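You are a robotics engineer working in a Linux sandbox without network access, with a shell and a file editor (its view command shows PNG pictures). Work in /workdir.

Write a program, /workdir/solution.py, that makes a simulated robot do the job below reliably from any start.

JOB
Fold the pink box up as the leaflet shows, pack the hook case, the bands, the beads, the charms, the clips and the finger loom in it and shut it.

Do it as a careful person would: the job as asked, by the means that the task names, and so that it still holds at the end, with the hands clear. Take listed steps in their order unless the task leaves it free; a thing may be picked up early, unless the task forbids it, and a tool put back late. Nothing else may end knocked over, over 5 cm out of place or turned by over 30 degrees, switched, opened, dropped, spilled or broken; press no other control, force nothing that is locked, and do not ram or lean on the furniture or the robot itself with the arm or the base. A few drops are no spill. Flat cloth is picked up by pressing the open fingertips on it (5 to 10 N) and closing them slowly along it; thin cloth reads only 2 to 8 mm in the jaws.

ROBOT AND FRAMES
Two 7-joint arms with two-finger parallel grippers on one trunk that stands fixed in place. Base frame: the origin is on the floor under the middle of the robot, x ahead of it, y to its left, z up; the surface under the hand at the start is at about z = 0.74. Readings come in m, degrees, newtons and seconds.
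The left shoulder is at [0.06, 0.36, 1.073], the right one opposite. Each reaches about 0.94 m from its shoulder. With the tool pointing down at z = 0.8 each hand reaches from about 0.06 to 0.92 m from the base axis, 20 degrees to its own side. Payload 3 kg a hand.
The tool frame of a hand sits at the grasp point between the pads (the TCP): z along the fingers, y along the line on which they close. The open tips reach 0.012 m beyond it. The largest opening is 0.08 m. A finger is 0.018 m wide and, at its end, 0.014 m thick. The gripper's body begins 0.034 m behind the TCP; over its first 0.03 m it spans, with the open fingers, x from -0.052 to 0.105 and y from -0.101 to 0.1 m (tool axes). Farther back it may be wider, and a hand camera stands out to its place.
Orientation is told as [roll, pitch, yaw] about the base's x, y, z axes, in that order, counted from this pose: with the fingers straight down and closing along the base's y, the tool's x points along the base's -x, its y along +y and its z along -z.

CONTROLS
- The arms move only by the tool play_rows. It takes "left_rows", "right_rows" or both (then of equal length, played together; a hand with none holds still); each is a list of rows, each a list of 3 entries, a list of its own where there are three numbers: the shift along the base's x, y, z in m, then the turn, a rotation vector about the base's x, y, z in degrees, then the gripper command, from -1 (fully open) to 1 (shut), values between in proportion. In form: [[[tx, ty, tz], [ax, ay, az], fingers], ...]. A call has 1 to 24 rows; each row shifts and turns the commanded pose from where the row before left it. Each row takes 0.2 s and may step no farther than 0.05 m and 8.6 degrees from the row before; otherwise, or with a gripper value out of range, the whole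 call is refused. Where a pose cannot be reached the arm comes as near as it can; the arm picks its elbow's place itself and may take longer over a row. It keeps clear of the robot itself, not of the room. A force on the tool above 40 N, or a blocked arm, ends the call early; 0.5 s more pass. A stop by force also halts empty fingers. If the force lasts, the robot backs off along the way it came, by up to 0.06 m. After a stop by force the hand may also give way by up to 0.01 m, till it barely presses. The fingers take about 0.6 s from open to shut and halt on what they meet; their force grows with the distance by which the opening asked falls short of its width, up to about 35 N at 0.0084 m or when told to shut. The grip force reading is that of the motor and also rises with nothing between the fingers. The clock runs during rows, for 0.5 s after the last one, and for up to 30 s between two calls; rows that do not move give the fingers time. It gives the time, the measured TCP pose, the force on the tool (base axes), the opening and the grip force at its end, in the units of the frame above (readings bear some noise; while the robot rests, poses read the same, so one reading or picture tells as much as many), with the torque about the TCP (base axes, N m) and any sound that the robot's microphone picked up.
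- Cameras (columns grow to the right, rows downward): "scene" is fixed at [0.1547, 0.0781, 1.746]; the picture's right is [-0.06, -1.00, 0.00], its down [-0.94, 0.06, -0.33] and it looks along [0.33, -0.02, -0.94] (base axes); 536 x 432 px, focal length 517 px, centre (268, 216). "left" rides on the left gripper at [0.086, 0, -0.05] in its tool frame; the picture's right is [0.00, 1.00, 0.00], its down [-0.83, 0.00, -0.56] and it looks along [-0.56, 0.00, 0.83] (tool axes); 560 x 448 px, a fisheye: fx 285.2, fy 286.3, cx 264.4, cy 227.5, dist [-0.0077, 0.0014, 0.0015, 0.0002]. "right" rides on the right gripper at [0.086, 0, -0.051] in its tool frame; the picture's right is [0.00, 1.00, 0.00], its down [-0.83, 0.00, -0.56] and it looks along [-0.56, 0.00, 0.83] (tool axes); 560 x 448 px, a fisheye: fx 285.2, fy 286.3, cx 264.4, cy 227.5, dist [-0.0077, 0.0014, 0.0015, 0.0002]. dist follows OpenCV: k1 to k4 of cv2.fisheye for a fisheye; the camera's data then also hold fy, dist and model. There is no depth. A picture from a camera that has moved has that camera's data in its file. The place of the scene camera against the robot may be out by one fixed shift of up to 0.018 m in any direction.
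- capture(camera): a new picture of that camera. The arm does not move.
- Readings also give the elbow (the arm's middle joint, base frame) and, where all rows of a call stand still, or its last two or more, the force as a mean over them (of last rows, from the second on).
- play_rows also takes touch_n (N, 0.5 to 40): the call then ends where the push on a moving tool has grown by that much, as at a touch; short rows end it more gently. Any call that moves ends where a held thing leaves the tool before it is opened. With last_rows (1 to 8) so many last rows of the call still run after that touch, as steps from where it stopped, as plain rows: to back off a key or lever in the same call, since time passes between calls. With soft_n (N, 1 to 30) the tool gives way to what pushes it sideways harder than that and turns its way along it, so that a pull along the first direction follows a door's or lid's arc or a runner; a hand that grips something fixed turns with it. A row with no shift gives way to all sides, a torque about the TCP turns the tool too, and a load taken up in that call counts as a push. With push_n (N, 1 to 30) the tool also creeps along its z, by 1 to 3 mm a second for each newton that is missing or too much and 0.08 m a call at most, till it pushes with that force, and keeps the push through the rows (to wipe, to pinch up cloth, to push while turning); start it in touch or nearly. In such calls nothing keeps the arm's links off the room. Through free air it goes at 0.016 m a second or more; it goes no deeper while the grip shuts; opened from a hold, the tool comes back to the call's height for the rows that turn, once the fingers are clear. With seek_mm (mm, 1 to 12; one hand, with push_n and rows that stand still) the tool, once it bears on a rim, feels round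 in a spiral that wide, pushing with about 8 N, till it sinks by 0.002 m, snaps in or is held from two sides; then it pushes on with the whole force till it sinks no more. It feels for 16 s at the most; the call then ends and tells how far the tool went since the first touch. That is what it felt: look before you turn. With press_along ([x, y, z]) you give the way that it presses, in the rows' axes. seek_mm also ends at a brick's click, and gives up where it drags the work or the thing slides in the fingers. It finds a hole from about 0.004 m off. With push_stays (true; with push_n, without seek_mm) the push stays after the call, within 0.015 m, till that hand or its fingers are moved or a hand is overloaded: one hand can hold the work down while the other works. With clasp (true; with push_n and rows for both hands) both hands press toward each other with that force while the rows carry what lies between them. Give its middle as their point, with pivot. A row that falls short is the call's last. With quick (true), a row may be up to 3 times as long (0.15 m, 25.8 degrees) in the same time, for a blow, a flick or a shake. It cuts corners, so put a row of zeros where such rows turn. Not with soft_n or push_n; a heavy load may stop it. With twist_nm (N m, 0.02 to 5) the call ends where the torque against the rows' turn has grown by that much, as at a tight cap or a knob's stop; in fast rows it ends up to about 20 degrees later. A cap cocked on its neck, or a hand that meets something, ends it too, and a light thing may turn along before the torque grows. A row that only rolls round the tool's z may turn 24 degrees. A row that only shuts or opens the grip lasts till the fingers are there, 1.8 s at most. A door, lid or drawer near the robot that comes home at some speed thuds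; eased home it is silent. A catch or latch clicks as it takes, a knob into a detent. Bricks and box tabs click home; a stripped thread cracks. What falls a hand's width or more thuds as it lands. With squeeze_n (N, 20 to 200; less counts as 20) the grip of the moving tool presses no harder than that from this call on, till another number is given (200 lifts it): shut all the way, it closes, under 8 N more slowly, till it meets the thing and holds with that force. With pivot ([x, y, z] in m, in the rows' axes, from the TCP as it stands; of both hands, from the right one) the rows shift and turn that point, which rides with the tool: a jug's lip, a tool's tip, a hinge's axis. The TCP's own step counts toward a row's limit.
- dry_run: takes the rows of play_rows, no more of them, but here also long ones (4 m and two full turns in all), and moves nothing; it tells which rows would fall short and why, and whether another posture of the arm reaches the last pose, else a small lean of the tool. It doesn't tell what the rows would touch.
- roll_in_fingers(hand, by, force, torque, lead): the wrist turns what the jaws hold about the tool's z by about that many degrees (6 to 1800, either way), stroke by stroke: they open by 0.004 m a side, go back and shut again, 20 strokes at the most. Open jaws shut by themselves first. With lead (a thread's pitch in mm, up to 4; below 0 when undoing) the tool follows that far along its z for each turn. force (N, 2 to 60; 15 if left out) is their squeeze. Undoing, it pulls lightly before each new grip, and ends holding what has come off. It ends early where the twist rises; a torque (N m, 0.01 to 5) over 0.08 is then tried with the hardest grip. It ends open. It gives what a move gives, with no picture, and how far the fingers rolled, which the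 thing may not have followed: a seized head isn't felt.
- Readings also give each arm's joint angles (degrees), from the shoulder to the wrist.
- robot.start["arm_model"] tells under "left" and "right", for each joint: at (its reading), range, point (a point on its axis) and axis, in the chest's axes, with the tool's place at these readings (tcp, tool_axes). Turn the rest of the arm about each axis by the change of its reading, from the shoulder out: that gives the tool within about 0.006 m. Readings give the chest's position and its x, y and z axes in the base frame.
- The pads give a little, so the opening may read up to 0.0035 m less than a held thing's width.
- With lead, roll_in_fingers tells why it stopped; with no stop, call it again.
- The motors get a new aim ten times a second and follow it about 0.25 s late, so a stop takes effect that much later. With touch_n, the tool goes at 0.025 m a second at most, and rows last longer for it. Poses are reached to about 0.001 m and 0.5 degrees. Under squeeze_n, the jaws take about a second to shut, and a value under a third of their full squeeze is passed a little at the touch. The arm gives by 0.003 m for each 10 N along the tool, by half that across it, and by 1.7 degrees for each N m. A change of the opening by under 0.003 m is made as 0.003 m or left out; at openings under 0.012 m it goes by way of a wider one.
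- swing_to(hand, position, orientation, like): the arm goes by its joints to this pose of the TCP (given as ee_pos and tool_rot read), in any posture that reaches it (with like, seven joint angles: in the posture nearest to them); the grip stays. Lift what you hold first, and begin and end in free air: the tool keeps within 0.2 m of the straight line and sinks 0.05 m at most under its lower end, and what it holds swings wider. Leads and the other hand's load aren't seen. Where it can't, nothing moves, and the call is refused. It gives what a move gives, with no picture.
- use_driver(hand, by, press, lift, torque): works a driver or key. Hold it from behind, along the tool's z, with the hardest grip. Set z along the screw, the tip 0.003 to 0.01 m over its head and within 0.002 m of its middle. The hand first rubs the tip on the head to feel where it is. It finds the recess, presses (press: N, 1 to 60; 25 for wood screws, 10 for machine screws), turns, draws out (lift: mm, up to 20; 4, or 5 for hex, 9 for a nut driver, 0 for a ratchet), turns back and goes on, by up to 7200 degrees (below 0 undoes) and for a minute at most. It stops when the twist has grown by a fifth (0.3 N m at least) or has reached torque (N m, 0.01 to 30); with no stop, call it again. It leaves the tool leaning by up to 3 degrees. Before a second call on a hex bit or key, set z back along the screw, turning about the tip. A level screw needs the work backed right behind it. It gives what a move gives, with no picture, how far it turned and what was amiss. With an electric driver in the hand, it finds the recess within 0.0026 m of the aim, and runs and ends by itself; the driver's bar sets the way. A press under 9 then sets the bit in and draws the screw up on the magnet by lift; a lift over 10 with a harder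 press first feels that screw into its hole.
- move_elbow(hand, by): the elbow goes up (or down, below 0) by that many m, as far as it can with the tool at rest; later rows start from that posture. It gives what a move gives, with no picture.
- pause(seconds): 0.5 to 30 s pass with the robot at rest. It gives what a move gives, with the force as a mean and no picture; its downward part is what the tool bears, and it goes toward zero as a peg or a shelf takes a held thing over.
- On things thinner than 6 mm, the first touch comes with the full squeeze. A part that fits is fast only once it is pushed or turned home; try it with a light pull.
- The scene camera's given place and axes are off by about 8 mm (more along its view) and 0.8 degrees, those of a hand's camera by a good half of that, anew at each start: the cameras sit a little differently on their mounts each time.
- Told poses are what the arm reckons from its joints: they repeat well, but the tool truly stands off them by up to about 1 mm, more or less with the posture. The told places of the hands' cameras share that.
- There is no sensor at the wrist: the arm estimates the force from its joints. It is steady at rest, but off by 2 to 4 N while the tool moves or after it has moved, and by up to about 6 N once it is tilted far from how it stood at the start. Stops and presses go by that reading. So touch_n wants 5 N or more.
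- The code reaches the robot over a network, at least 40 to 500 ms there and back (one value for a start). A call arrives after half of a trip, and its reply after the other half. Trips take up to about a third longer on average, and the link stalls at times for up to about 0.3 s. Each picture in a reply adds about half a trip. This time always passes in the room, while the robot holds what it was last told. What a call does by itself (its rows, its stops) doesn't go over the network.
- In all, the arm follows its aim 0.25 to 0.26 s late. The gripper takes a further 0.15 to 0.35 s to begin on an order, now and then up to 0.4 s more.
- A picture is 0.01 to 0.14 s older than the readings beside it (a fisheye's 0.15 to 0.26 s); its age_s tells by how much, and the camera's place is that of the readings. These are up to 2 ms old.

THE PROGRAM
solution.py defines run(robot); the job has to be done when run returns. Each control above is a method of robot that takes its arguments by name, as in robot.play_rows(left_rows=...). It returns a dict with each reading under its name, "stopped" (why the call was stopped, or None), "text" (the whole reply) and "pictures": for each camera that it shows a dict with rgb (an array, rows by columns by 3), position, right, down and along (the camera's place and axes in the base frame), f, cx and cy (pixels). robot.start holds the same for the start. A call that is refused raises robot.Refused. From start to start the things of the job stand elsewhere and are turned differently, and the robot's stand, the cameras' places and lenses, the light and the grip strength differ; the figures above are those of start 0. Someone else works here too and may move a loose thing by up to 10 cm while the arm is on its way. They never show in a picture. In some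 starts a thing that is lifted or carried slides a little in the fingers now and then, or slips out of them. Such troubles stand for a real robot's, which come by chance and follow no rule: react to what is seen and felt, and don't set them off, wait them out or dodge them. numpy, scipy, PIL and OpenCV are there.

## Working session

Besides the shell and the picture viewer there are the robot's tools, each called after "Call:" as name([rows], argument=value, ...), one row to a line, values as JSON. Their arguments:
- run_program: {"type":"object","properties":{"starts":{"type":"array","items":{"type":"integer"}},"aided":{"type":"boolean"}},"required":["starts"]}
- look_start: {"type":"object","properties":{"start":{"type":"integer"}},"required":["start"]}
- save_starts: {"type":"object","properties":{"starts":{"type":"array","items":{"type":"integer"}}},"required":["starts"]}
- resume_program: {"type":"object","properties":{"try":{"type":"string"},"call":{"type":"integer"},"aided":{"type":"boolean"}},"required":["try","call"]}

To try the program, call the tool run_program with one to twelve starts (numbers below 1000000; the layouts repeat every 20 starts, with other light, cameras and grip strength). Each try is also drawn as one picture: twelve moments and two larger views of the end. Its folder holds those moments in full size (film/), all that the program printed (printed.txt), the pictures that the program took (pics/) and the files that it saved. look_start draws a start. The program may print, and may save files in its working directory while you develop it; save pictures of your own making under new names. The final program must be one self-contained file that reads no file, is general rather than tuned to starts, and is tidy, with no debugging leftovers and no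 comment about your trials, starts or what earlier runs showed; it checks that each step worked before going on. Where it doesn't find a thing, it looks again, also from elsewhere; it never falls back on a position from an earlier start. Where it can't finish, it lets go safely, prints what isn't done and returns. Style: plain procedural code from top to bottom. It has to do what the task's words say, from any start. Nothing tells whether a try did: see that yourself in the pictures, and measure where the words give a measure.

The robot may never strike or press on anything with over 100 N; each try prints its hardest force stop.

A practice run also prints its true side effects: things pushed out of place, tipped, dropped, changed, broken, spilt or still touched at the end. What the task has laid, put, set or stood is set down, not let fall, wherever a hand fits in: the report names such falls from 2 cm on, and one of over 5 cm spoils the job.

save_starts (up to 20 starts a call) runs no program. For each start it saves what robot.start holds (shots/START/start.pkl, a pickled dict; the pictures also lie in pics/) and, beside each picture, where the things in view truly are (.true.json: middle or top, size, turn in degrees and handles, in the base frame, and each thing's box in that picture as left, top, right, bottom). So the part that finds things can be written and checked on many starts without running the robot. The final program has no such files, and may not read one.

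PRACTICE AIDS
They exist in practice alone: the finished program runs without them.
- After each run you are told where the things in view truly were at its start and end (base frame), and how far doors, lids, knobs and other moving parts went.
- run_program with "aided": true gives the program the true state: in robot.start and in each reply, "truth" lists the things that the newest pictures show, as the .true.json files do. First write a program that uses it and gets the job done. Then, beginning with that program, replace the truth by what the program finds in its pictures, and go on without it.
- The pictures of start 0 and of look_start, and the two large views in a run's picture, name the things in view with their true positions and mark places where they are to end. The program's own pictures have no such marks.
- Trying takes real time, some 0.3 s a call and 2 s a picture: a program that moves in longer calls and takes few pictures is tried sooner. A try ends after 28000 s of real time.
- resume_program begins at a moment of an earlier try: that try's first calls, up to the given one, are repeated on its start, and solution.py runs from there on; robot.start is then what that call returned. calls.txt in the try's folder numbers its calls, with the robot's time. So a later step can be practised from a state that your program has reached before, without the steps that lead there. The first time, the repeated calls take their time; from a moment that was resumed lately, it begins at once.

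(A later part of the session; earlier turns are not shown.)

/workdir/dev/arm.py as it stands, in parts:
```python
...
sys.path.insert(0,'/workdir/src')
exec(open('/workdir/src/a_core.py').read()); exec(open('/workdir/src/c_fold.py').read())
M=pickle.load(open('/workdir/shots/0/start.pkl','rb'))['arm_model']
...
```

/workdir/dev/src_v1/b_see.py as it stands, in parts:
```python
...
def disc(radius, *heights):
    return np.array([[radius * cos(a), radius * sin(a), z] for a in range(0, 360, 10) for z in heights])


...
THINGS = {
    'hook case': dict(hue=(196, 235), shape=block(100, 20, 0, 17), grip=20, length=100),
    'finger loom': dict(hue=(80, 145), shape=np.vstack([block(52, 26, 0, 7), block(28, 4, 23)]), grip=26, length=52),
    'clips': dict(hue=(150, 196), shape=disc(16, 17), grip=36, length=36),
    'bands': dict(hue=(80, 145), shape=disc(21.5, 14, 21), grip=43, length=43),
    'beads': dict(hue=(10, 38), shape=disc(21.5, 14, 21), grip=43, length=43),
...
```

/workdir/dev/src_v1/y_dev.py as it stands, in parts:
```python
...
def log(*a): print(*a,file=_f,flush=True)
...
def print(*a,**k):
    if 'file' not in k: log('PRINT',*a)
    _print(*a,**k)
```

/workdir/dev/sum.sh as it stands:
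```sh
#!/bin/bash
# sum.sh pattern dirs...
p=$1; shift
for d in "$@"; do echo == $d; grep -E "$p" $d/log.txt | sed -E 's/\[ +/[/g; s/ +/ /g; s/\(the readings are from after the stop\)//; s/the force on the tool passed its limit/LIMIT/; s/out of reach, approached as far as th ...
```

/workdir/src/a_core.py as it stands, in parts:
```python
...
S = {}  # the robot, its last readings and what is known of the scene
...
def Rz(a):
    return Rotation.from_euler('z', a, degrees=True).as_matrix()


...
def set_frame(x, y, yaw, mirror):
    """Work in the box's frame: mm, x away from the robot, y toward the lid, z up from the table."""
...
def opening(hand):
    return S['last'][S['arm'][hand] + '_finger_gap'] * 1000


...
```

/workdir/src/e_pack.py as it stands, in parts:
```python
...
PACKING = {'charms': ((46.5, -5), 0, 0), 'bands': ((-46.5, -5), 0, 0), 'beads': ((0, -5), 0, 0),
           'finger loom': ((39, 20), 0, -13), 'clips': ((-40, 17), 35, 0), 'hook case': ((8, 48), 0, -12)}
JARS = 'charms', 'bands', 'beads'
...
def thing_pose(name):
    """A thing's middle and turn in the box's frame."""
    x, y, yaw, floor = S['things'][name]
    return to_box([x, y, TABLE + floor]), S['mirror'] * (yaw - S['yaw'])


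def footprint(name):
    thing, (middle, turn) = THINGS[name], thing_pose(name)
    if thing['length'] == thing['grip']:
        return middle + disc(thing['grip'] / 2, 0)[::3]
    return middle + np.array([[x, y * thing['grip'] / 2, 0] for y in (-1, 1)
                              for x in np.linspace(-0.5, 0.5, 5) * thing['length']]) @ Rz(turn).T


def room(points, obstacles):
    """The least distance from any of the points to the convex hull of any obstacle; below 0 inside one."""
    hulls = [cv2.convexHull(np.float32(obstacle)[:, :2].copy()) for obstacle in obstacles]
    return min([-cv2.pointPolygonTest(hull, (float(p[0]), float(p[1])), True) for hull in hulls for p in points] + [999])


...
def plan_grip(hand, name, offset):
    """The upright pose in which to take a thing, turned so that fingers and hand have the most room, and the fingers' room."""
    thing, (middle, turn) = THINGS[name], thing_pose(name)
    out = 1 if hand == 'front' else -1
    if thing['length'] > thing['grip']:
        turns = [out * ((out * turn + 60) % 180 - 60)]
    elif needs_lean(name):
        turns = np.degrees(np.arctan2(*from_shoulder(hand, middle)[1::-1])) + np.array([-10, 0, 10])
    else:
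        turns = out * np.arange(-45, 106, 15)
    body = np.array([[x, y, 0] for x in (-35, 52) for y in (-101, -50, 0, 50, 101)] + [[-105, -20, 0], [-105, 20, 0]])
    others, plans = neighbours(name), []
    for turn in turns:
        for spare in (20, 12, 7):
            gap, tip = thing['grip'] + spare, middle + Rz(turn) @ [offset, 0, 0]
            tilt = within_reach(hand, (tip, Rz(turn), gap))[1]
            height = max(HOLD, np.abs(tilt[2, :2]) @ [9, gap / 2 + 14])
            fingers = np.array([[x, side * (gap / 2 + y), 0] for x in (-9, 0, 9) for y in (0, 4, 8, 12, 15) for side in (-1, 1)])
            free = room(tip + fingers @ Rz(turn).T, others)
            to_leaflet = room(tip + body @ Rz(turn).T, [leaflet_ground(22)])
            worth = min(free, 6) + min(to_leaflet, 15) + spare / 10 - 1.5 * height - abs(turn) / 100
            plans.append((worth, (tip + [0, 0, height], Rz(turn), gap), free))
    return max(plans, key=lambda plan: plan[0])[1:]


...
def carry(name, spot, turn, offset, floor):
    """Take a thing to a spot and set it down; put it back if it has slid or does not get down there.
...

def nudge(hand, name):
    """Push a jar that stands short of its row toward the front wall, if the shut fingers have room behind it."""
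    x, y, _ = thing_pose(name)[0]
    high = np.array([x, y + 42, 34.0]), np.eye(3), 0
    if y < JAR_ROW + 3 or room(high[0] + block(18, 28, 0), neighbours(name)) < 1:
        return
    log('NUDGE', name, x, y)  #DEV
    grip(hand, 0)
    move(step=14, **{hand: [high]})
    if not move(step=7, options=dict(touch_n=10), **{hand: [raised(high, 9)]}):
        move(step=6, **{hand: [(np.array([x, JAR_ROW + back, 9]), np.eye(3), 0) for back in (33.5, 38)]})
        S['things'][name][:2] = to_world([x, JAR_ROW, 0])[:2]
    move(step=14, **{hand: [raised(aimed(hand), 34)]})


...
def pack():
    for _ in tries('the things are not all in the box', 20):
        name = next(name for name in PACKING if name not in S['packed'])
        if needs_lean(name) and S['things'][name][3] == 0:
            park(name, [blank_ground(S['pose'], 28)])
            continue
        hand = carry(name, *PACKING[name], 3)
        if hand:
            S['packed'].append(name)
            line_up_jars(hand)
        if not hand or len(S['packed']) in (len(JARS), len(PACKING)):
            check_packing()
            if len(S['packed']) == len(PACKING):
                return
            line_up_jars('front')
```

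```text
truly, parts that move: pink box inner wall turns from 90 (shut) to 0 (open) degrees: 0 at the start, 0 to 101 on the way, 91.1 at the end; pink box wall top turns from 90 (shut) to 0 (open) degrees: -0 at the start, -0.2 to 96.9 on the way, 88.1 at the end; pink box lid flap turns from 90 (shut) to 0 (open) degrees: 0 at the start, 0 to 102.5 on the way, 86.5 at the end; pink box right lid wing turns from 90 (shut) to 0 (open) degrees: 0 at the start, 0 to 164 on the way, 92.1 at the end; pink box front wall turns from 90 (shut) to 0 (open) degrees: -0 at the start, -0.2 to 91.2 on the way, 89.4 at the end; pink box lid turns from 90 (shut) to 0 (open) degrees: -0 at the start, -0 to 93.1 on the way, 93.1 at the end; pink box right front ear turns from 90 (shut) to 0 (open) degrees: -0 at the start, -25 to 144 on the way, 89.6 at the end; pink box left lid wing turns from 90 (shut) to 0 (open) degrees: 0 at the start, 0 to 164.9 on the way, 93 at the end
The box is folded, packed and shut.

start 432: the program ran to its end; ended at 728 s after 396 calls; force stops 0; side effects: none; picture: runs/096_start432/film.png
truly, at the start (base frame, m): pink box middle [0.508, 0.004, 0.741], turned -17.0 degrees; hook case middle [0.713, -0.298, 0.748], turned 46.0 degrees; pink box inside top [0.508, 0.005, 0.743], turned -17.0 degrees; bands middle [0.755, 0.349, 0.75], turned 77.0 degrees; beads middle [0.466, 0.424, 0.75], turned -154.0 degrees; charms middle [0.544, 0.371, 0.75], turned 101.0 degrees; clips middle [0.599, -0.288, 0.748], turned 88.0 degrees; finger loom middle [0.506, -0.229, 0.751], turned -167.0 degrees; pink box right front ear middle [0.58, -0.12, 0.741], turned to -0.0 degrees (shut 90.0, open 0.0); pink box left lid wing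 middle [0.471, 0.211, 0.741], turned to 0.0 degrees (shut 90.0, open 0.0); pink box inner wall middle [0.465, -0.139, 0.741], turned to 0.0 degrees (shut 90.0, open 0.0); pink box wall top middle [0.473, -0.113, 0.741], turned to -0.0 degrees (shut 90.0, open 0.0); pink box right side middle [0.608, -0.026, 0.741], turned to -0.0 degrees (shut 90.0, open 0.0); pink box front wall middle [0.48, -0.088, 0.741], turned to -0.0 degrees (shut 90.0, open 0.0); pink box lid flap middle [0.585, 0.263, 0.741], turned to 0.0 degrees (shut 90.0, open 0.0); pink box lid middle [0.561, 0.181, 0.741], turned to -0.0 degrees (shut 90.0, open 0.0)
truly, at the end (base frame, m): pink box middle [0.539, -0.117, 0.741], turned -1.0 degrees; pink box inside top [0.539, -0.115, 0.743], turned -1.0 degrees; pink box wall top middle [0.538, -0.186, 0.789], turned to 88.3 degrees (shut 90.0, open 0.0); pink box front wall middle [0.538, -0.189, 0.765], turned to 89.4 degrees (shut 90.0, open 0.0); pink box inner wall middle [0.538, -0.182, 0.766], turned to 90.9 degrees (shut 90.0, open 0.0); pink box lid flap middle [0.538, -0.177, 0.769], turned to 86.7 degrees (shut 90.0, open 0.0); pink box left side middle [0.457, -0.116, 0.765], turned to 89.2 degrees (shut 90.0, open 0.0); pink box left lid wing middle [0.463, -0.112, 0.77], turned to 91.6 degrees (shut 90.0, open 0.0); pink box lid middle [0.539, -0.11, 0.788], turned to 92.9 degrees (shut 90.0, open 0.0); pink box right side middle [0.621, -0.118, 0.765], turned to 89.2 degrees (shut 90.0, open 0.0); pink box left back ear middle [0.485, -0.048, 0.765], turned to 89.4 degrees (shut 90.0, open 0.0); pink box back wall middle [0.54, -0.044, 0.765], turned to 87.3 degrees (shut 90.0, open 0.0)
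truly, parts that move: pink box right front ear turns from 90 (shut) to 0 (open) degrees: -0 at the start, -18.5 to 148.7 on the way, 89.6 at the end; pink box left lid wing turns from 90 (shut) to 0 (open) degrees: 0 at the start, 0 to 162 on the way, 91.6 at the end; pink box inner wall turns from 90 (shut) to 0 (open) degrees: 0 at the start, 0 to 108.8 on the way, 90.9 at the end; pink box wall top turns from 90 (shut) to 0 (open) degrees: -0 at the start, -0.2 to 97.2 on the way, 88.3 at the end; pink box right side turns from 90 (shut) to 0 (open) degrees: -0 at the start, -0 to 144.7 on the way, 89.2 at the end; pink box front wall turns from 90 (shut) to 0 (open) degrees: -0 at the start, -0 to 91 on the way, 89.4 at the end; pink box lid flap turns from 90 (shut) to 0 (open) degrees: 0 at the start, 0 to 102.3 on the way, 86.7 at the end; pink box lid turns from 90 (shut) to 0 (open) degrees: -0 at the start, -0.1 to 92.9 on the way, 92.9 at the end
The box is folded, packed and shut.

start 433: the program ran to its end; ended at 694 s after 400 calls; force stops 0; side effects: none; picture: runs/096_start433/film.png
truly, at the start (base frame, m): pink box middle [0.454, 0.003, 0.741], turned -6.0 degrees; hook case middle [0.366, -0.398, 0.748], turned -105.0 degrees; pink box inside top [0.455, 0.004, 0.743], turned -6.0 degrees; bands middle [0.482, 0.34, 0.75], turned 52.0 degrees; beads middle [0.611, 0.271, 0.75], turned 169.0 degrees; charms middle [0.682, 0.299, 0.75], turned 8.0 degrees; clips middle [0.546, -0.229, 0.748], turned -97.0 degrees; finger loom middle [0.451, -0.35, 0.751], turned 93.0 degrees; pink box inner wall middle [0.438, -0.145, 0.741], turned to 0.0 degrees (shut 90.0, open 0.0); pink box wall top middle [0.441, -0.119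, 0.741], turned to -0.0 degrees (shut 90.0, open 0.0); pink box right front ear middle [0.548, -0.105, 0.741], turned to -0.0 degrees (shut 90.0, open 0.0); pink box front wall middle [0.444, -0.092, 0.741], turned to -0.0 degrees (shut 90.0, open 0.0); pink box right lid wing middle [0.569, 0.18, 0.741], turned to 0.0 degrees (shut 90.0, open 0.0); pink box left front ear middle [0.339, -0.083, 0.741], turned to -0.0 degrees (shut 90.0, open 0.0); pink box lid middle [0.474, 0.187, 0.741], turned to -0.0 degrees (shut 90.0, open 0.0); pink box right back ear middle [0.569, 0.085, 0.741], turned to 0.0 degrees (shut 90.0, open 0.0)
truly, at the end (base frame, m): pink box middle [0.44, -0.116, 0.741], turned 0.0 degrees; pink box inside top [0.44, -0.115, 0.743], turned 0.0 degrees; pink box wall top middle [0.44, -0.185, 0.789], turned to 89.1 degrees (shut 90.0, open 0.0); pink box front wall middle [0.44, -0.188, 0.765], turned to 89.4 degrees (shut 90.0, open 0.0); pink box lid flap middle [0.44, -0.177, 0.767], turned to 86.1 degrees (shut 90.0, open 0.0); pink box lid middle [0.44, -0.109, 0.787], turned to 93.5 degrees (shut 90.0, open 0.0); pink box right side middle [0.522, -0.116, 0.765], turned to 89.4 degrees (shut 90.0, open 0.0); pink box right lid wing middle [0.516, -0.112, 0.77], turned to 92.4 degrees (shut 90.0, open 0.0); pink box left lid wing middle [0.364, -0.112, 0.77], turned to 93.4 degrees (shut 90.0, open 0.0); pink box left side middle [0.358, -0.117, 0.765], turned to 89.4 degrees (shut 90.0, open 0.0); pink box back wall middle [0.44, -0.044, 0.765], turned to 87.4 degrees (shut 90.0, open 0.0); pink box left back ear middle [0.384, -0.048, 0.765], turned to 89.4 degrees (shut 90.0, open 0.0)
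truly, parts that move: pink box inner wall turns from 90 (shut) to 0 (open) degrees: 0 at the start, 0 to 108.3 on the way, 90 at the end; pink box wall top turns from 90 (shut) to 0 (open) degrees: -0 at the start, -0.3 to 98.3 on the way, 89.1 at the end; pink box right front ear turns from 90 (shut) to 0 (open) degrees: -0 at the start, -25.3 to 147.6 on the way, 89.6 at the end; pink box front wall turns from 90 (shut) to 0 (open) degrees: -0 at the start, -0 to 90.8 on the way, 89.4 at the end; pink box right lid wing turns from 90 (shut) to 0 (open) degrees: 0 at the start, 0 to 164.6 on the way, 92.4 at the end; pink box left front ear turns from 90 (shut) to 0 (open) degrees: -0 at the start, -27.8 to 148 on the way, 89.6 at the end; pink box lid turns from 90 (shut) to 0 (open) degrees: -0 at the start, -0 to 93.5 on the way, 93.5 at the end; pink box right back ear turns from 90 (shut) to 0 (open) degrees: 0 at the start, -25.7 to 163.3 on the way, 89.4 at the end
The box is folded, packed and shut.
```

```bash
cd /workdir; N=30 dev/sum.sh "PRINT|MOVED|TILT|SHIFTED|passed its limit|out of reach" runs/096_* | grep -v "is folded" | cut -c1-190; for d in runs/096_*; do echo $d nudges $(grep -c NUDGE $d/log.txt) picks $(grep -c THING $d/log.txt) search $(grep -c "pictures<search_for" $d/log.txt) packed $(grep PACKED $d/log.txt | tail -6 | grep -c "True.*True"); done
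```

```text
== runs/096_start419
== runs/096_start420
== runs/096_start421
== runs/096_start422
== runs/096_start423
[303] THING charms err [3.1 -0.1] 0 floor 0 SHIFTED [-30.3 46.2]
== runs/096_start424
== runs/096_start425
== runs/096_start426
== runs/096_start429
[23] THING clips err [0.7 0.7] 0 floor 0 SHIFTED [4.6 -60. ]
== runs/096_start431
== runs/096_start432
== runs/096_start433
[23] THING clips err [0.7 1.2] 0 floor 0 SHIFTED [-68.5 27. ]
runs/096_start419 nudges 3 picks 9 search 0 packed 6
runs/096_start420 nudges 3 picks 14 search 0 packed 6
runs/096_start421 nudges 3 picks 8 search 0 packed 6
runs/096_start422 nudges 3 picks 7 search 0 packed 6
runs/096_start423 nudges 3 picks 11 search 0 packed 6
runs/096_start424 nudges 3 picks 9 search 0 packed 6
runs/096_start425 nudges 3 picks 9 search 0 packed 6
runs/096_start426 nudges 3 picks 9 search 0 packed 6
runs/096_start429 nudges 3 picks 11 search 0 packed 6
runs/096_start431 nudges 3 picks 8 search 0 packed 6
runs/096_start432 nudges 3 picks 7 search 0 packed 6
runs/096_start433 nudges 3 picks 9 search 0 packed 6
```

```bash
cd /workdir; grep -E "THING|STEP|release<carry|draw_clear<|SEEN|NUDGE" runs/096_start420/log.txt | sed -E 's/\[ +/[/g; s/ +/ /g' | cut -c1-120
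```

```text
[0] STEP 0 t=0
[14] STEP 1 t=24
[17] THING finger loom err [0.3 1.3] 1 floor 0
[27] release<carry f[62.9 -325.2 30.8] F[0 0 0] g32 |[11 0 1] -3 0
[29] THING clips err [-0.2 1.3] 0 floor 0
[39] release<carry f[-37.4 -365.5 31.3] F[1 0 -1] g42 |[11 0 1] -3 0
[42] SEEN [547.3 -35.1 -3.3] 0.99 err [0.3 -0.1] -0.3 
[55] SEEN [538. -34.7 -0.8] 0.98 err [-0. 0.3] 0.2 
[61] STEP 2 t=109
[80] SEEN [535.2 -36.3 -0.9] 0.97 err [0.2 0.7] 0.1 fasi=53/53 nesi=-0/0
[102] SEEN [540.2 -35.4 -1.1] 0.99 err [0.2 0.6] -0.1 fasi=53/53 nesi=51/51
[110] SEEN [541.6 -34.6 -0.8] 0.76 err [0.6 1.4] 0.2 fasi=84/85 nesi=86/86
[110] STEP 3 t=226
[128] SEEN [542.6 -34.8 -0.7] 0.85 err [0.6 1.2] 0.3 fasi=77/78 nesi=79/81 fabaea=94/92 nebaea=98/93
[146] SEEN [543.1 -35.3 -0.7] 0.95 err [0.1 0.7] 0.3 fasi=75/77 nesi=77/79 fafrea=86/85 nefrea=80/83
[152] SEEN [544.6 -35.1 -0.5] 0.93 err [0.6 0.9] 0.5 fasi=85/85 nesi=87/87
[152] STEP 4 t=325
[173] SEEN [545.8 -34.9 -0.7] 0.83 err [0.8 1.1] 0.3 frwa=51/50 wato=34/33
[196] SEEN [546.7 -33.5 -0.7] 0.84 err [0.7 0.5] 0.3 fabaea=94/92 nebaea=96/93
[196] STEP 5 t=423
[204] SEEN [535.7 -115.1 -0. ] 0.89 err [0.7 0.9] -0.0 
[224] SEEN [533.6 -113.8 0.2] 0.86 err [0.6 0.2] 0.2 fawi=94/94
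[246] SEEN [537.7 -113.5 -0.4] 0.87 err [0.7 0.5] 0.6 newi=95/94
[265] SEEN [539.2 -115.9 -0.6] 0.84 err [0.2 1.1] 0.4 fl=47/45
[265] STEP 6 t=575
[268] THING charms err [-0. -0.2] 0 floor 0
[278] release<carry l[46.1 -4.8 34. ] F[1 2 -2] g49 |[0 -1 2] -0 0
NUDGE charms 46.499999999999964 -5.000000000000005
[285] THING bands err [-0.7 -0.2] 0 floor 0
[295] release<carry l[-47.2 -4.6 34.3] F[0 2 1] g49 |[0 -1 2] -0 0
NUDGE bands -46.49999999999997 -5.000000000000002
[302] THING beads err [-0.3 -0. ] 0 floor 0
[312] release<carry l[-1.9 -4.3 35.5] F[-2 1 -1] g49 |[0 -1 1] -0 0
NUDGE beads 5.153307974165813e-14 -5.000000000000003
[322] SEEN [539.2 -115.8 -0.6] 0.83 err [0.2 1.2] 0.4 
[327] THING finger loom err [1. 0.2] 1 floor 0
[337] release<carry f[25.4 19.4 34.7] F[0 0 0] g32 |[0 -1 1] -0 0
[339] THING clips err [0.1 -0.1] 0 floor 0
[352] release<carry f[-37.3 -284.9 31.1] F[0 1 -1] g42 |[0 -1 1] -0 0
[355] SEEN [539.2 -115.8 -0.5] 0.85 err [0.2 1.2] 0.5 
[360] THING clips err [0.1 -0.2] 0 floor 0
[373] release<carry f[-37.7 -285. 31. ] F[0 2 -1] g42 |[0 -1 1] -0 0
[376] SEEN [539.2 -115.9 -0.6] 0.84 err [0.2 1.1] 0.4 
[381] THING clips err [-0. 0.2] 0 floor 0
[394] release<carry f[-37.7 -285.4 29.9] F[1 0 -1] g42 |[0 -1 1] -0 0
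[397] SEEN [539.4 -115.7 -0.6] 0.85 err [0.4 1.3] 0.4 
[402] THING clips err [0.3 0.1] 0 floor 0
[415] release<carry f[-37.9 -286. 29.6] F[0 1 -1] g42 |[0 -1 1] -0 0
[418] SEEN [539.4 -115.8 -0.6] 0.82 err [0.4 1.2] 0.4 
[423] THING clips err [0.3 -0. ] 0 floor 0
[436] release<carry f[-38.3 -285.6 29.6] F[0 0 0] g42 |[0 -1 1] -0 0
[439] SEEN [539.2 -115.7 -0.5] 0.86 err [0.2 1.3] 0.5 
[444] THING clips err [0.5 0.2] 0 floor 0
[457] release<carry f[-38.3 -285.7 29.9] F[-1 1 -1] g42 |[0 -1 1] -0 0
[460] SEEN [539.2 -115.8 -0.5] 0.84 err [0.2 1.2] 0.5 
[465] THING clips err [0.7 0.2] 0 floor 0
[475] release<carry f[-39.5 16.9 33.3] F[1 1 0] g42 |[0 -1 1] -0 0
[477] THING hook case err [0.3 -0.3] 0 floor 0
[487] release<carry f[-4.5 48. 33.9] F[0 1 -1] g26 |[0 -1 1] -0 0
[490] SEEN [539.6 -115.9 -0.5] 0.86 err [0.6 1.1] 0.5 
[493] STEP 7 t=996
[531] SEEN [539.5 -117.5 -0.3] 0.80 err [0.5 0.5] -0.3 li=94/93
```

```bash
cd /workdir; sed -n '/^\[322\] SEEN/,/^\[398\]/p' runs/096_start420/log.txt | sed -E 's/\[ +/[/g; s/ +/ /g' | cut -c1-170 | grep -v " cap \|travel<pictures"; sed -n '/^\[465\] THING/,/^\[476\]/p' runs/096_start420/log.txt | sed -E 's/\[ +/[/g; s/ +/ /g' | cut -c1-170; grep PACKED runs/096_start420/log.txt | tail -14;  cat dev/tray.py
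```

```text
[322] SEEN [539.2 -115.8 -0.6] 0.83 err [0.2 1.2] 0.4 
PACKED charms True [47.4 -32.3 3. ] 156 True
PACKED bands True [-42.8 -30.3 3. ] 110 True
PACKED beads True [1.5 -30.1 3. ] 91 True
[327] THING finger loom err [1. 0.2] 1 floor 0
[328] close_on<attempt f[49.8 -243.9 29.7] F[1 -1 0] g46 |[0 -1 1] -0 0
[329] close_on<attempt f[50.4 -244.6 4.6] F[0 1 1] g46 |[0 -1 1] -0 0
[330] grip<close_on f[50.4 -244.5 4.6] F[0 1 1] g25 |[0 -1 1] -0 0
INHAND finger loom 4 4726
[332] travel<lift_to f[25.4 19.7 68.2] F[1 1 -1] g25 |[0 -1 1] -0 0
INHAND finger loom 2 1385
[334] lower<attempt f[25. 19.7 34.3] F[0 1 1] g25 |[0 -1 1] -0 0
[335] lower<attempt f[25.4 20.1 8.4] F[0 1 0] g25 |[0 -1 1] -0 0
[336] grip<release f[25.4 19.9 8.5] F[0 1 0] g32 |[0 -1 1] -0 0
[337] release<carry f[25.4 19.4 34.7] F[0 0 0] g32 |[0 -1 1] -0 0
[339] THING clips err [0.1 -0.1] 0 floor 0
[340] close_on<attempt f[-37.4 -285. 30.2] F[-1 0 2] g56 |[0 -1 1] -0 0
[341] close_on<attempt f[-37. -285.6 5.5] F[0 -1 1] g56 |[0 -1 1] -0 0
[342] grip<close_on f[-37. -285.8 5.6] F[0 -1 1] g35 |[0 -1 1] -0 0
INHAND clips 0 2284
[344] travel<lift_to f[-41.1 16.6 69. ] F[0 0 -1] g35 |[0 -1 1] -0 0
INHAND clips 2 2451
[346] lower<attempt f[-41.4 16.5 35.1] F[-1 1 0] g35 |[0 -1 1] -0 0
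[347] lower<attempt f[-40.1 16.2 24.1] F[0 2 1] g35 ["stopped in row 5 (right hand): the force on the tool changed by as much as was asked; the commanded pose now lies on
[348] travel<lift_to f[-37. -285. 67.4] F[-1 1 0] g35 |[0 -1 1] -0 0
[349] lower<carry f[-36.7 -284.5 30. ] F[0 2 0] g35 |[0 -1 1] -0 0
[350] lower<carry f[-37. -285.1 5.3] F[1 0 2] g35 ["stopped in row 6 (right hand): the force on the tool changed by as much as was asked; the commanded pose now lies on t
[351] grip<release f[-37.1 -285.1 5.3] F[1 0 2] g42 |[0 -1 1] -0 0
[352] release<carry f[-37.3 -284.9 31.1] F[0 1 -1] g42 |[0 -1 1] -0 0
[355] SEEN [539.2 -115.8 -0.5] 0.85 err [0.2 1.2] 0.5 
PACKED charms True [47.6 -32.2 3. ] 166 True
PACKED bands True [-42.6 -29.5 3. ] 221 True
PACKED beads True [1.4 -29.9 3. ] 110 True
PACKED finger loom True [38.6 20. 3. ] 180 True
[360] THING clips err [0.1 -0.2] 0 floor 0
[361] close_on<attempt f[-35.8 -283.5 29.2] F[0 1 1] g56 |[0 -1 1] -0 0
[362] close_on<attempt f[-36. -283.8 3.7] F[-1 1 1] g56 |[0 -1 1] -0 0
[363] grip<close_on f[-36.1 -283.8 4.1] F[-1 1 1] g35 |[0 -1 1] -0 0
INHAND clips 2 2548
[365] travel<lift_to f[-40.2 17.6 68.2] F[-1 0 -1] g35 |[0 -1 1] -0 0
INHAND clips 2 2679
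[367] lower<attempt f[-40.1 17.7 34. ] F[0 1 1] g35 |[0 -1 1] -0 0
[368] lower<attempt f[-38.8 17.9 22.9] F[0 1 0] g35 ["stopped in row 5 (right hand): the force on the tool changed by as much as was asked; the commanded pose now lies on
[369] travel<lift_to f[-38. -285. 68.6] F[0 1 0] g35 |[0 -1 1] -0 0
[370] lower<carry f[-37.6 -284.3 30.9] F[0 1 0] g35 |[0 -1 1] -0 0
[371] lower<carry f[-37.5 -284.7 4.8] F[0 0 1] g35 |[0 -1 1] -0 0
[372] grip<release f[-37.5 -284.7 5. ] F[0 0 1] g42 |[0 -1 1] -0 0
[373] release<carry f[-37.7 -285. 31. ] F[0 2 -1] g42 |[0 -1 1] -0 0
[376] SEEN [539.2 -115.9 -0.6] 0.84 err [0.2 1.1] 0.4 
PACKED charms True [47.5 -32.2 3. ] -504 True
PACKED bands True [-42.3 -29.4 3. ] 181 True
PACKED beads True [2.2 -29.6 3. ] 111 True
PACKED finger loom True [38.7 20.1 3. ] 179 True
[381] THING clips err [-0. 0.2] 0 floor 0
[382] close_on<attempt f[-38.9 -285.4 29.4] F[0 1 1] g56 |[0 -1 1] -0 0
[383] close_on<attempt f[-38.1 -285. 4.4] F[-1 0 0] g56 |[0 -1 1] -0 0
[384] grip<close_on f[-38.2 -285.2 4.5] F[-1 0 0] g35 |[0 -1 1] -0 0
INHAND clips 2 2230
[386] travel<lift_to f[-41.6 17.2 68.4] F[0 0 0] g35 |[0 -1 1] -0 0
INHAND clips 4 2388
[388] lower<attempt f[-41.4 17. 34.3] F[0 1 0] g35 |[0 -1 1] -0 0
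[389] lower<attempt f[-41. 17. 24.1] F[0 1 2] g35 ["stopped in row 5 (right hand): the force on the tool changed by as much as was asked; the commanded pose now lies on t
[390] travel<lift_to f[-37.5 -285.7 67.5] F[-1 1 0] g35 |[0 -1 1] -0 0
[391] lower<carry f[-37.7 -284.9 30. ] F[1 0 1] g35 |[0 -1 1] -0 0
[392] lower<carry f[-37.6 -285.4 4.7] F[0 0 3] g35 |[0 -1 1] -0 0
[393] grip<release f[-37.6 -285.4 4.7] F[0 0 1] g42 |[0 -1 1] -0 0
[394] release<carry f[-37.7 -285.4 29.9] F[1 0 -1] g42 |[0 -1 1] -0 0
[397] SEEN [539.4 -115.7 -0.6] 0.85 err [0.4 1.3] 0.4 
[465] THING clips err [0.7 0.2] 0 floor 0
[466] close_on<attempt f[-36.6 -284.3 28.2] F[0 0 0] g58 |[0 -1 1] -0 0
[467] close_on<attempt f[-36.6 -285.2 3.5] F[0 0 0] g58 |[0 -1 1] -0 0
[468] grip<close_on f[-36.6 -285.4 3.6] F[0 0 0] g35 |[0 -1 1] -0 0
[469] cap right |[0 -1 1] -0 0
INHAND clips 4 1974
[470] travel<lift_to f[-40. 17.3 67.2] F[-1 0 -1] g35 |[0 -1 1] -0 0
[471] cap right |[0 -1 1] -0 0
INHAND clips 4 2939
[472] lower<attempt f[-39.4 16.8 32.8] F[1 0 1] g35 |[0 -1 1] -0 0
[473] lower<attempt f[-39.7 17. 7.3] F[0 0 0] g35 |[0 -1 1] -0 0
[474] grip<release f[-39.8 17.1 7.4] F[0 1 1] g42 |[0 -1 1] -0 0
[475] release<carry f[-39.5 16.9 33.3] F[1 1 0] g42 |[0 -1 1] -0 0
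[476] travel<pictures f[-81.1 -213.2 114.2] F[0 1 1] g42 |[0 -1 1] -0 0
PACKED charms True [ 47.4 -32.3   3. ] -104 True
PACKED bands True [-42.2 -28.5   3. ] 660 True
PACKED beads True [  2.9 -29.2   3. ] 110 True
PACKED finger loom True [38.6 20.1  3. ] 179 True
PACKED charms True [ 47.4 -32.3   3. ] 56 True
PACKED bands True [-42.8 -30.1   3. ] 121 True
PACKED beads True [  2.9 -29.4   3. ] 130 True
PACKED finger loom True [38.6 19.8  3. ] 179 True
PACKED charms True [ 47.4 -32.2   3. ] 36 True
PACKED bands True [-43.4 -30.2   3. ] 271 True
PACKED beads True [  2.7 -29.3   3. ] 91 True
PACKED finger loom True [38.3 20.   3. ] 1 True
PACKED clips True [-39.8  16.9   3. ] 266 True
PACKED hook case True [ 7.5 47.5  3. ] 179 True
import sys,json,glob,numpy as np
from PIL import Image
exec(open('src/a_core.py').read()+''.join(l for l in open('src/b_see.py') if '#DEV' not in l))
np.set_printoptions(precision=1,suppress=True)
d=sys.argv[1]; pose=np.array(eval(sys.argv[2]),float)
S.update(mount={'left':np.zeros(6),'right':np.zeros(6)},packed=list(THINGS),edge=(200,0),things={})
S['angles']={n:90 for n in PANELS if n not in('base','back wall','lid','flap')}|{'flap':44}
for f in sys.argv[3:]:
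    pic=json.load(open(f'{d}/pics/{f}.json')); pic['rgb']=np.array(Image.open(f'{d}/pics/{f}.png').convert('RGB'))
    v=prepare(pic,f.split('_')[1]); set_frame(*pose,1)
    p,_,sh=fit_box([v],pose,S['angles'],reaches=(12,6,3))
    print(f,p,round(sh,2),{n:to_box([*find_thing([v],n)[:2],0])[:2] for n in THINGS if find_thing([v],n) is not None})
```

```bash
cd /workdir; python3 - <<'P'
p='/workdir/src/e_pack.py'; s=open(p).read()
s=s.replace("'clips': ((-40, 17), 35, 0)","'clips': ((-37, 17), 41, 0)")
old=s[s.index('def footprint(name):'):s.index('def room(')]
new='''def thing_rim(name):
    """Points round a thing's foot, in its own frame."""
    length, width = THINGS[name]['length'], THINGS[name]['grip']
    if length == width:
        return disc(width / 2, 0)[::2]
    return np.array([[x * length, y * width, 0] for y in (-0.5, 0.5) for x in np.linspace(-0.5, 0.5, 11)])


def footprint(name):
    middle, turn = thing_pose(name)
    return middle + thing_rim(name) @ Rz(turn).T


def fingerprints(gap):
    """Points all over the ends of the two fingers, at that opening."""
    return np.array([[x, side * (gap / 2 + y), 0] for x in (-9, 0, 9) for y in (0, 4, 8, 12, 15) for side in (-1, 1)])


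'''
s=s.replace(old,new)
s=s.replace('''            fingers = np.array([[x, side * (gap / 2 + y), 0] for x in (-9, 0, 9) for y in (0, 4, 8, 12, 15) for side in (-1, 1)])
            free = room(tip + fingers @ Rz(turn).T, others)
''','''            free = room(tip + fingerprints(gap) @ Rz(turn).T, others)
''')
s=s.replace('''def nudge(hand, name):''','''def packing_spot(name):
    """The spot near the planned one where a thing and the fingers have room between the things that are packed."""
    (x, y), turn, offset = PACKING[name]
    held = np.vstack([thing_rim(name), fingerprints(THINGS[name]['grip']) + [offset, 0, 0]]) @ Rz(turn).T
    others = [footprint(each) for each in S['packed']]
    spots = [(x + dx, y + dy) for dx in range(-4, 5) for dy in range(-3, 4)]
    return max(spots, key=lambda spot: min(room(held + [*spot, 0], others), 3.5) - 0.4 * np.hypot(spot[0] - x, spot[1] - y))


def nudge(hand, name):''')
s=s.replace("hand = carry(name, *PACKING[name], 3)","log('SPOT', name, packing_spot(name))  #DEV\n        hand = carry(name, packing_spot(name), *PACKING[name][1:], 3)")
s=s.replace("fingerprints(","finger_ends(")
open(p,'w').write(s)
P
cat > /tmp/chk.py <<'P'
import json,numpy as np,cv2,sys,time
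src=''.join(l for f in ('a_core.py','b_see.py','c_fold.py','e_pack.py') for l in open(f'/workdir/src/{f}') if '#DEV' not in l)
exec(src)
set_frame(0,0,0,1)
def t(name,**pos):
    S['things']={k.replace('_',' '):np.array([*v,0,3.]) for k,v in pos.items()}; S['packed']=list(S['things'])
    t0=time.time(); sp=packing_spot(name); (x,y),turn,offset=PACKING[name]
    held = np.vstack([thing_rim(name), finger_ends(THINGS[name]['grip']) + [offset, 0, 0]]) @ Rz(turn).T
    print(name,sp,round(room(held+[*sp,0],[footprint(e) for e in S['packed']]),1),round(time.time()-t0,2))
J=dict(charms=(46.5,-31),bands=(-46.5,-31),beads=(0,-31))
t('charms'); t('beads',charms=(46.5,-31),bands=(-46.5,-31)); t('finger loom',**J); t('clips',**J,finger_loom=(39,20)); t('hook case',**J,finger_loom=(39,20),clips=(-37,17))
J=dict(charms=(47,-28),bands=(-42,-28),beads=(2,-28))
t('finger loom',**J); t('clips',**J,finger_loom=(39,20)); t('hook case',**J,finger_loom=(33,22),clips=(-33,21))
P
python3 /tmp/chk.py; dev/mk.sh 096_start420/state6
```

```text
charms (46.5, -5) 999 0.0
beads (0, -5) 10.9 0.01
finger loom (39, 20) 4.4 0.01
clips (-37, 17) 6.4 0.01
hook case (8, 48) 3.7 0.02
finger loom (38, 21) 3.3 0.01
clips (-37, 18) 3.6 0.01
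hook case (8, 51) 2.0 0.02
resume at call 265
```

Call:
resume_program(try="096_start420", call=265, aided=true)

```text
start 420: the program ran to its end; ended at 886 s after 156 calls; force stops 0; side effects: none; picture: runs/097_start420/film.png
truly, at the start (base frame, m): pink box middle [0.547, -0.035, 0.741], turned -3.0 degrees; hook case middle [0.468, -0.328, 0.748], turned 177.0 degrees; pink box inside top [0.547, -0.034, 0.743], turned -3.0 degrees; bands middle [0.43, 0.358, 0.75], turned -51.0 degrees; beads middle [0.73, 0.337, 0.75], turned 147.0 degrees; charms middle [0.5, 0.336, 0.75], turned 171.0 degrees; clips middle [0.497, -0.255, 0.748], turned -115.0 degrees; finger loom middle [0.58, -0.271, 0.751], turned -18.0 degrees; pink box left lid wing middle [0.463, 0.158, 0.741], turned to 0.0 degrees (shut 90.0, open 0.0); pink box lid flap middle [0.563, 0.235, 0.741], turned to 0.0 degrees (shut 90.0, open 0.0); pink box lid middle [0.558, 0.15, 0.741], turned to 0.0 degrees (shut 90.0, open 0.0); pink box left back ear middle [0.448, 0.065, 0.741], turned to 0.0 degrees (shut 90.0, open 0.0); pink box back wall middle [0.553, 0.06, 0.741], turned to -0.0 degrees (shut 90.0, open 0.0); pink box right lid wing middle [0.653, 0.147, 0.741], turned to 0.0 degrees (shut 90.0, open 0.0); pink box right back ear middle [0.657, 0.053, 0.741], turned to 0.0 degrees (shut 90.0, open 0.0); pink box inner wall middle [0.538, -0.184, 0.741], turned to 0.0 degrees (shut 90.0, open 0.0)
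truly, at the end (base frame, m): pink box middle [0.538, -0.117, 0.741], turned 0.0 degrees; pink box inside top [0.538, -0.115, 0.743], turned 0.0 degrees; pink box wall top middle [0.538, -0.186, 0.789], turned to 88.2 degrees (shut 90.0, open 0.0); pink box front wall middle [0.538, -0.189, 0.765], turned to 89.4 degrees (shut 90.0, open 0.0); pink box inner wall middle [0.538, -0.182, 0.766], turned to 90.9 degrees (shut 90.0, open 0.0); pink box left side middle [0.457, -0.116, 0.765], turned to 89.5 degrees (shut 90.0, open 0.0); pink box left lid wing middle [0.463, -0.112, 0.769], turned to 93.4 degrees (shut 90.0, open 0.0); pink box lid middle [0.539, -0.11, 0.786], turned to 94.3 degrees (shut 90.0, open 0.0); pink box right side middle [0.62, -0.118, 0.765], turned to 89.5 degrees (shut 90.0, open 0.0); pink box left back ear middle [0.484, -0.048, 0.765], turned to 89.5 degrees (shut 90.0, open 0.0); pink box back wall middle [0.539, -0.044, 0.765], turned to 87.5 degrees (shut 90.0, open 0.0)
truly, parts that move: pink box left lid wing turns from 90 (shut) to 0 (open) degrees: 0 at the start, 0 to 164.1 on the way, 93.4 at the end; pink box lid flap turns from 90 (shut) to 0 (open) degrees: 0 at the start, 0 to 100.4 on the way, 85.4 at the end; pink box lid turns from 90 (shut) to 0 (open) degrees: 0 at the start, 0 to 94.3 on the way, 94.3 at the end; pink box left back ear turns from 90 (shut) to 0 (open) degrees: 0 at the start, -25.3 to 162.9 on the way, 89.5 at the end; pink box back wall turns from 90 (shut) to 0 (open) degrees: -0 at the start, -0.5 to 90.6 on the way, 87.5 at the end; pink box right lid wing turns from 90 (shut) to 0 (open) degrees: 0 at the start, 0 to 164.1 on the way, 93.4 at the end; pink box right back ear turns from 90 (shut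) to 0 (open) degrees: 0 at the start, -18.3 to 160.9 on the way, 89.5 at the end; pink box inner wall turns from 90 (shut) to 0 (open) degrees: 0 at the start, 0 to 108 on the way, 90.9 at the end
The beads slipped out of the fingers.
The box is folded, packed and shut.
```

```bash
cd /workdir; grep -E "SPOT|PRINT|PACKED|lower<|release|INHAND" runs/097_start420/log.txt | sed -E 's/\[ +/[/g; s/ +/ /g' | cut -c1-120 | tail -44; ls runs/097_start420/pics | tail -12
```

```text
[295] release<carry l[-47.7 -4.9 34.6] F[1 3 0] g49 |[0 -1 2] -0 0
SPOT beads (0, -5)
INHAND beads 0 -504
PRINT The beads slipped out of the fingers.
PACKED charms True [48.2 -33. 3. ] 250 True
PACKED bands True [-44.2 -30.8 3. ] 21 True
SPOT beads (0, -5)
INHAND beads 0 -391
INHAND beads -2 -579
[325] lower<attempt l[0.8 -5. 33.6] F[-2 0 3] g42 |[0 -1 2] -0 0
[326] lower<attempt l[1. -5. 7.9] F[-2 2 0] g42 |[0 -1 2] -0 0
[327] grip<release l[0.8 -5. 7.4] F[-2 1 -1] g49 |[0 -1 2] -0 0
[328] release<carry l[0.5 -4.7 33.5] F[0 1 -1] g49 |[0 -1 2] -0 0
PACKED charms True [48.5 -32.9 3. ] 301 True
PACKED bands True [-44.1 -30.7 3. ] 200 True
PACKED beads True [1.3 -30.4 3. ] 91 True
SPOT finger loom (39, 20)
INHAND finger loom 2 4877
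INHAND finger loom 2 2344
[348] lower<attempt f[25.3 20.2 34.5] F[0 0 1] g25 |[0 -1 2] -0 0
[349] lower<attempt f[25.5 20.2 9.1] F[-1 1 1] g25 |[0 -1 2] -0 0
[350] grip<release f[25.5 20. 9.1] F[-1 1 1] g32 |[0 -1 1] -0 0
[351] release<carry f[25.4 19.9 34.5] F[0 -1 -1] g32 |[0 -1 1] -0 0
SPOT clips (-37, 17)
INHAND clips 0 2302
INHAND clips 2 2448
[360] lower<attempt f[-37.8 17.7 35.4] F[-1 1 0] g35 |[0 -1 1] -0 0
[361] lower<attempt f[-37.9 17.7 9.2] F[0 1 0] g35 |[0 -1 1] -0 0
[362] grip<release f[-37.9 17.6 9.5] F[0 2 0] g42 |[0 -1 1] -0 0
[363] release<carry f[-37.9 17.1 35.7] F[0 0 0] g42 |[0 -1 1] -0 0
SPOT hook case (8, 48)
INHAND hook case 2 11935
INHAND hook case 2 9444
[372] lower<attempt f[-5.3 48.9 35.2] F[0 0 1] g19 |[0 -1 1] -0 0
[373] lower<attempt f[-4.9 48.8 9.8] F[0 1 0] g19 |[0 -1 1] -0 0
[374] grip<release f[-4.7 48.5 9.9] F[0 1 0] g26 |[0 -1 1] -0 0
[375] release<carry f[-4.5 48.3 36. ] F[0 0 0] g26 |[0 -1 1] -0 0
PACKED charms True [48.4 -32.9 3. ] 201 True
PACKED bands True [-44.2 -30.7 3. ] 211 True
PACKED beads True [1.2 -30.5 3. ] 170 True
PACKED finger loom True [38.2 20.4 3. ] 180 True
PACKED clips True [-37.1 17.8 3. ] 285 True
PACKED hook case True [8.3 48.8 3. ] 179 True
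PRINT The box is folded, packed and shut.
445_right.json
445_right.png
468_right.json
468_right.png
469_left.json
469_left.png
471_right.json
471_right.png
472_left.json
472_left.png
474_scene.json
474_scene.png
```

```bash
cd /workdir; dev/final.sh; cp solution.py dev/sol_v2.py; cp -r src dev/src_v2
```

```text
lines 1578 unused ['run']
longest 136 3
```

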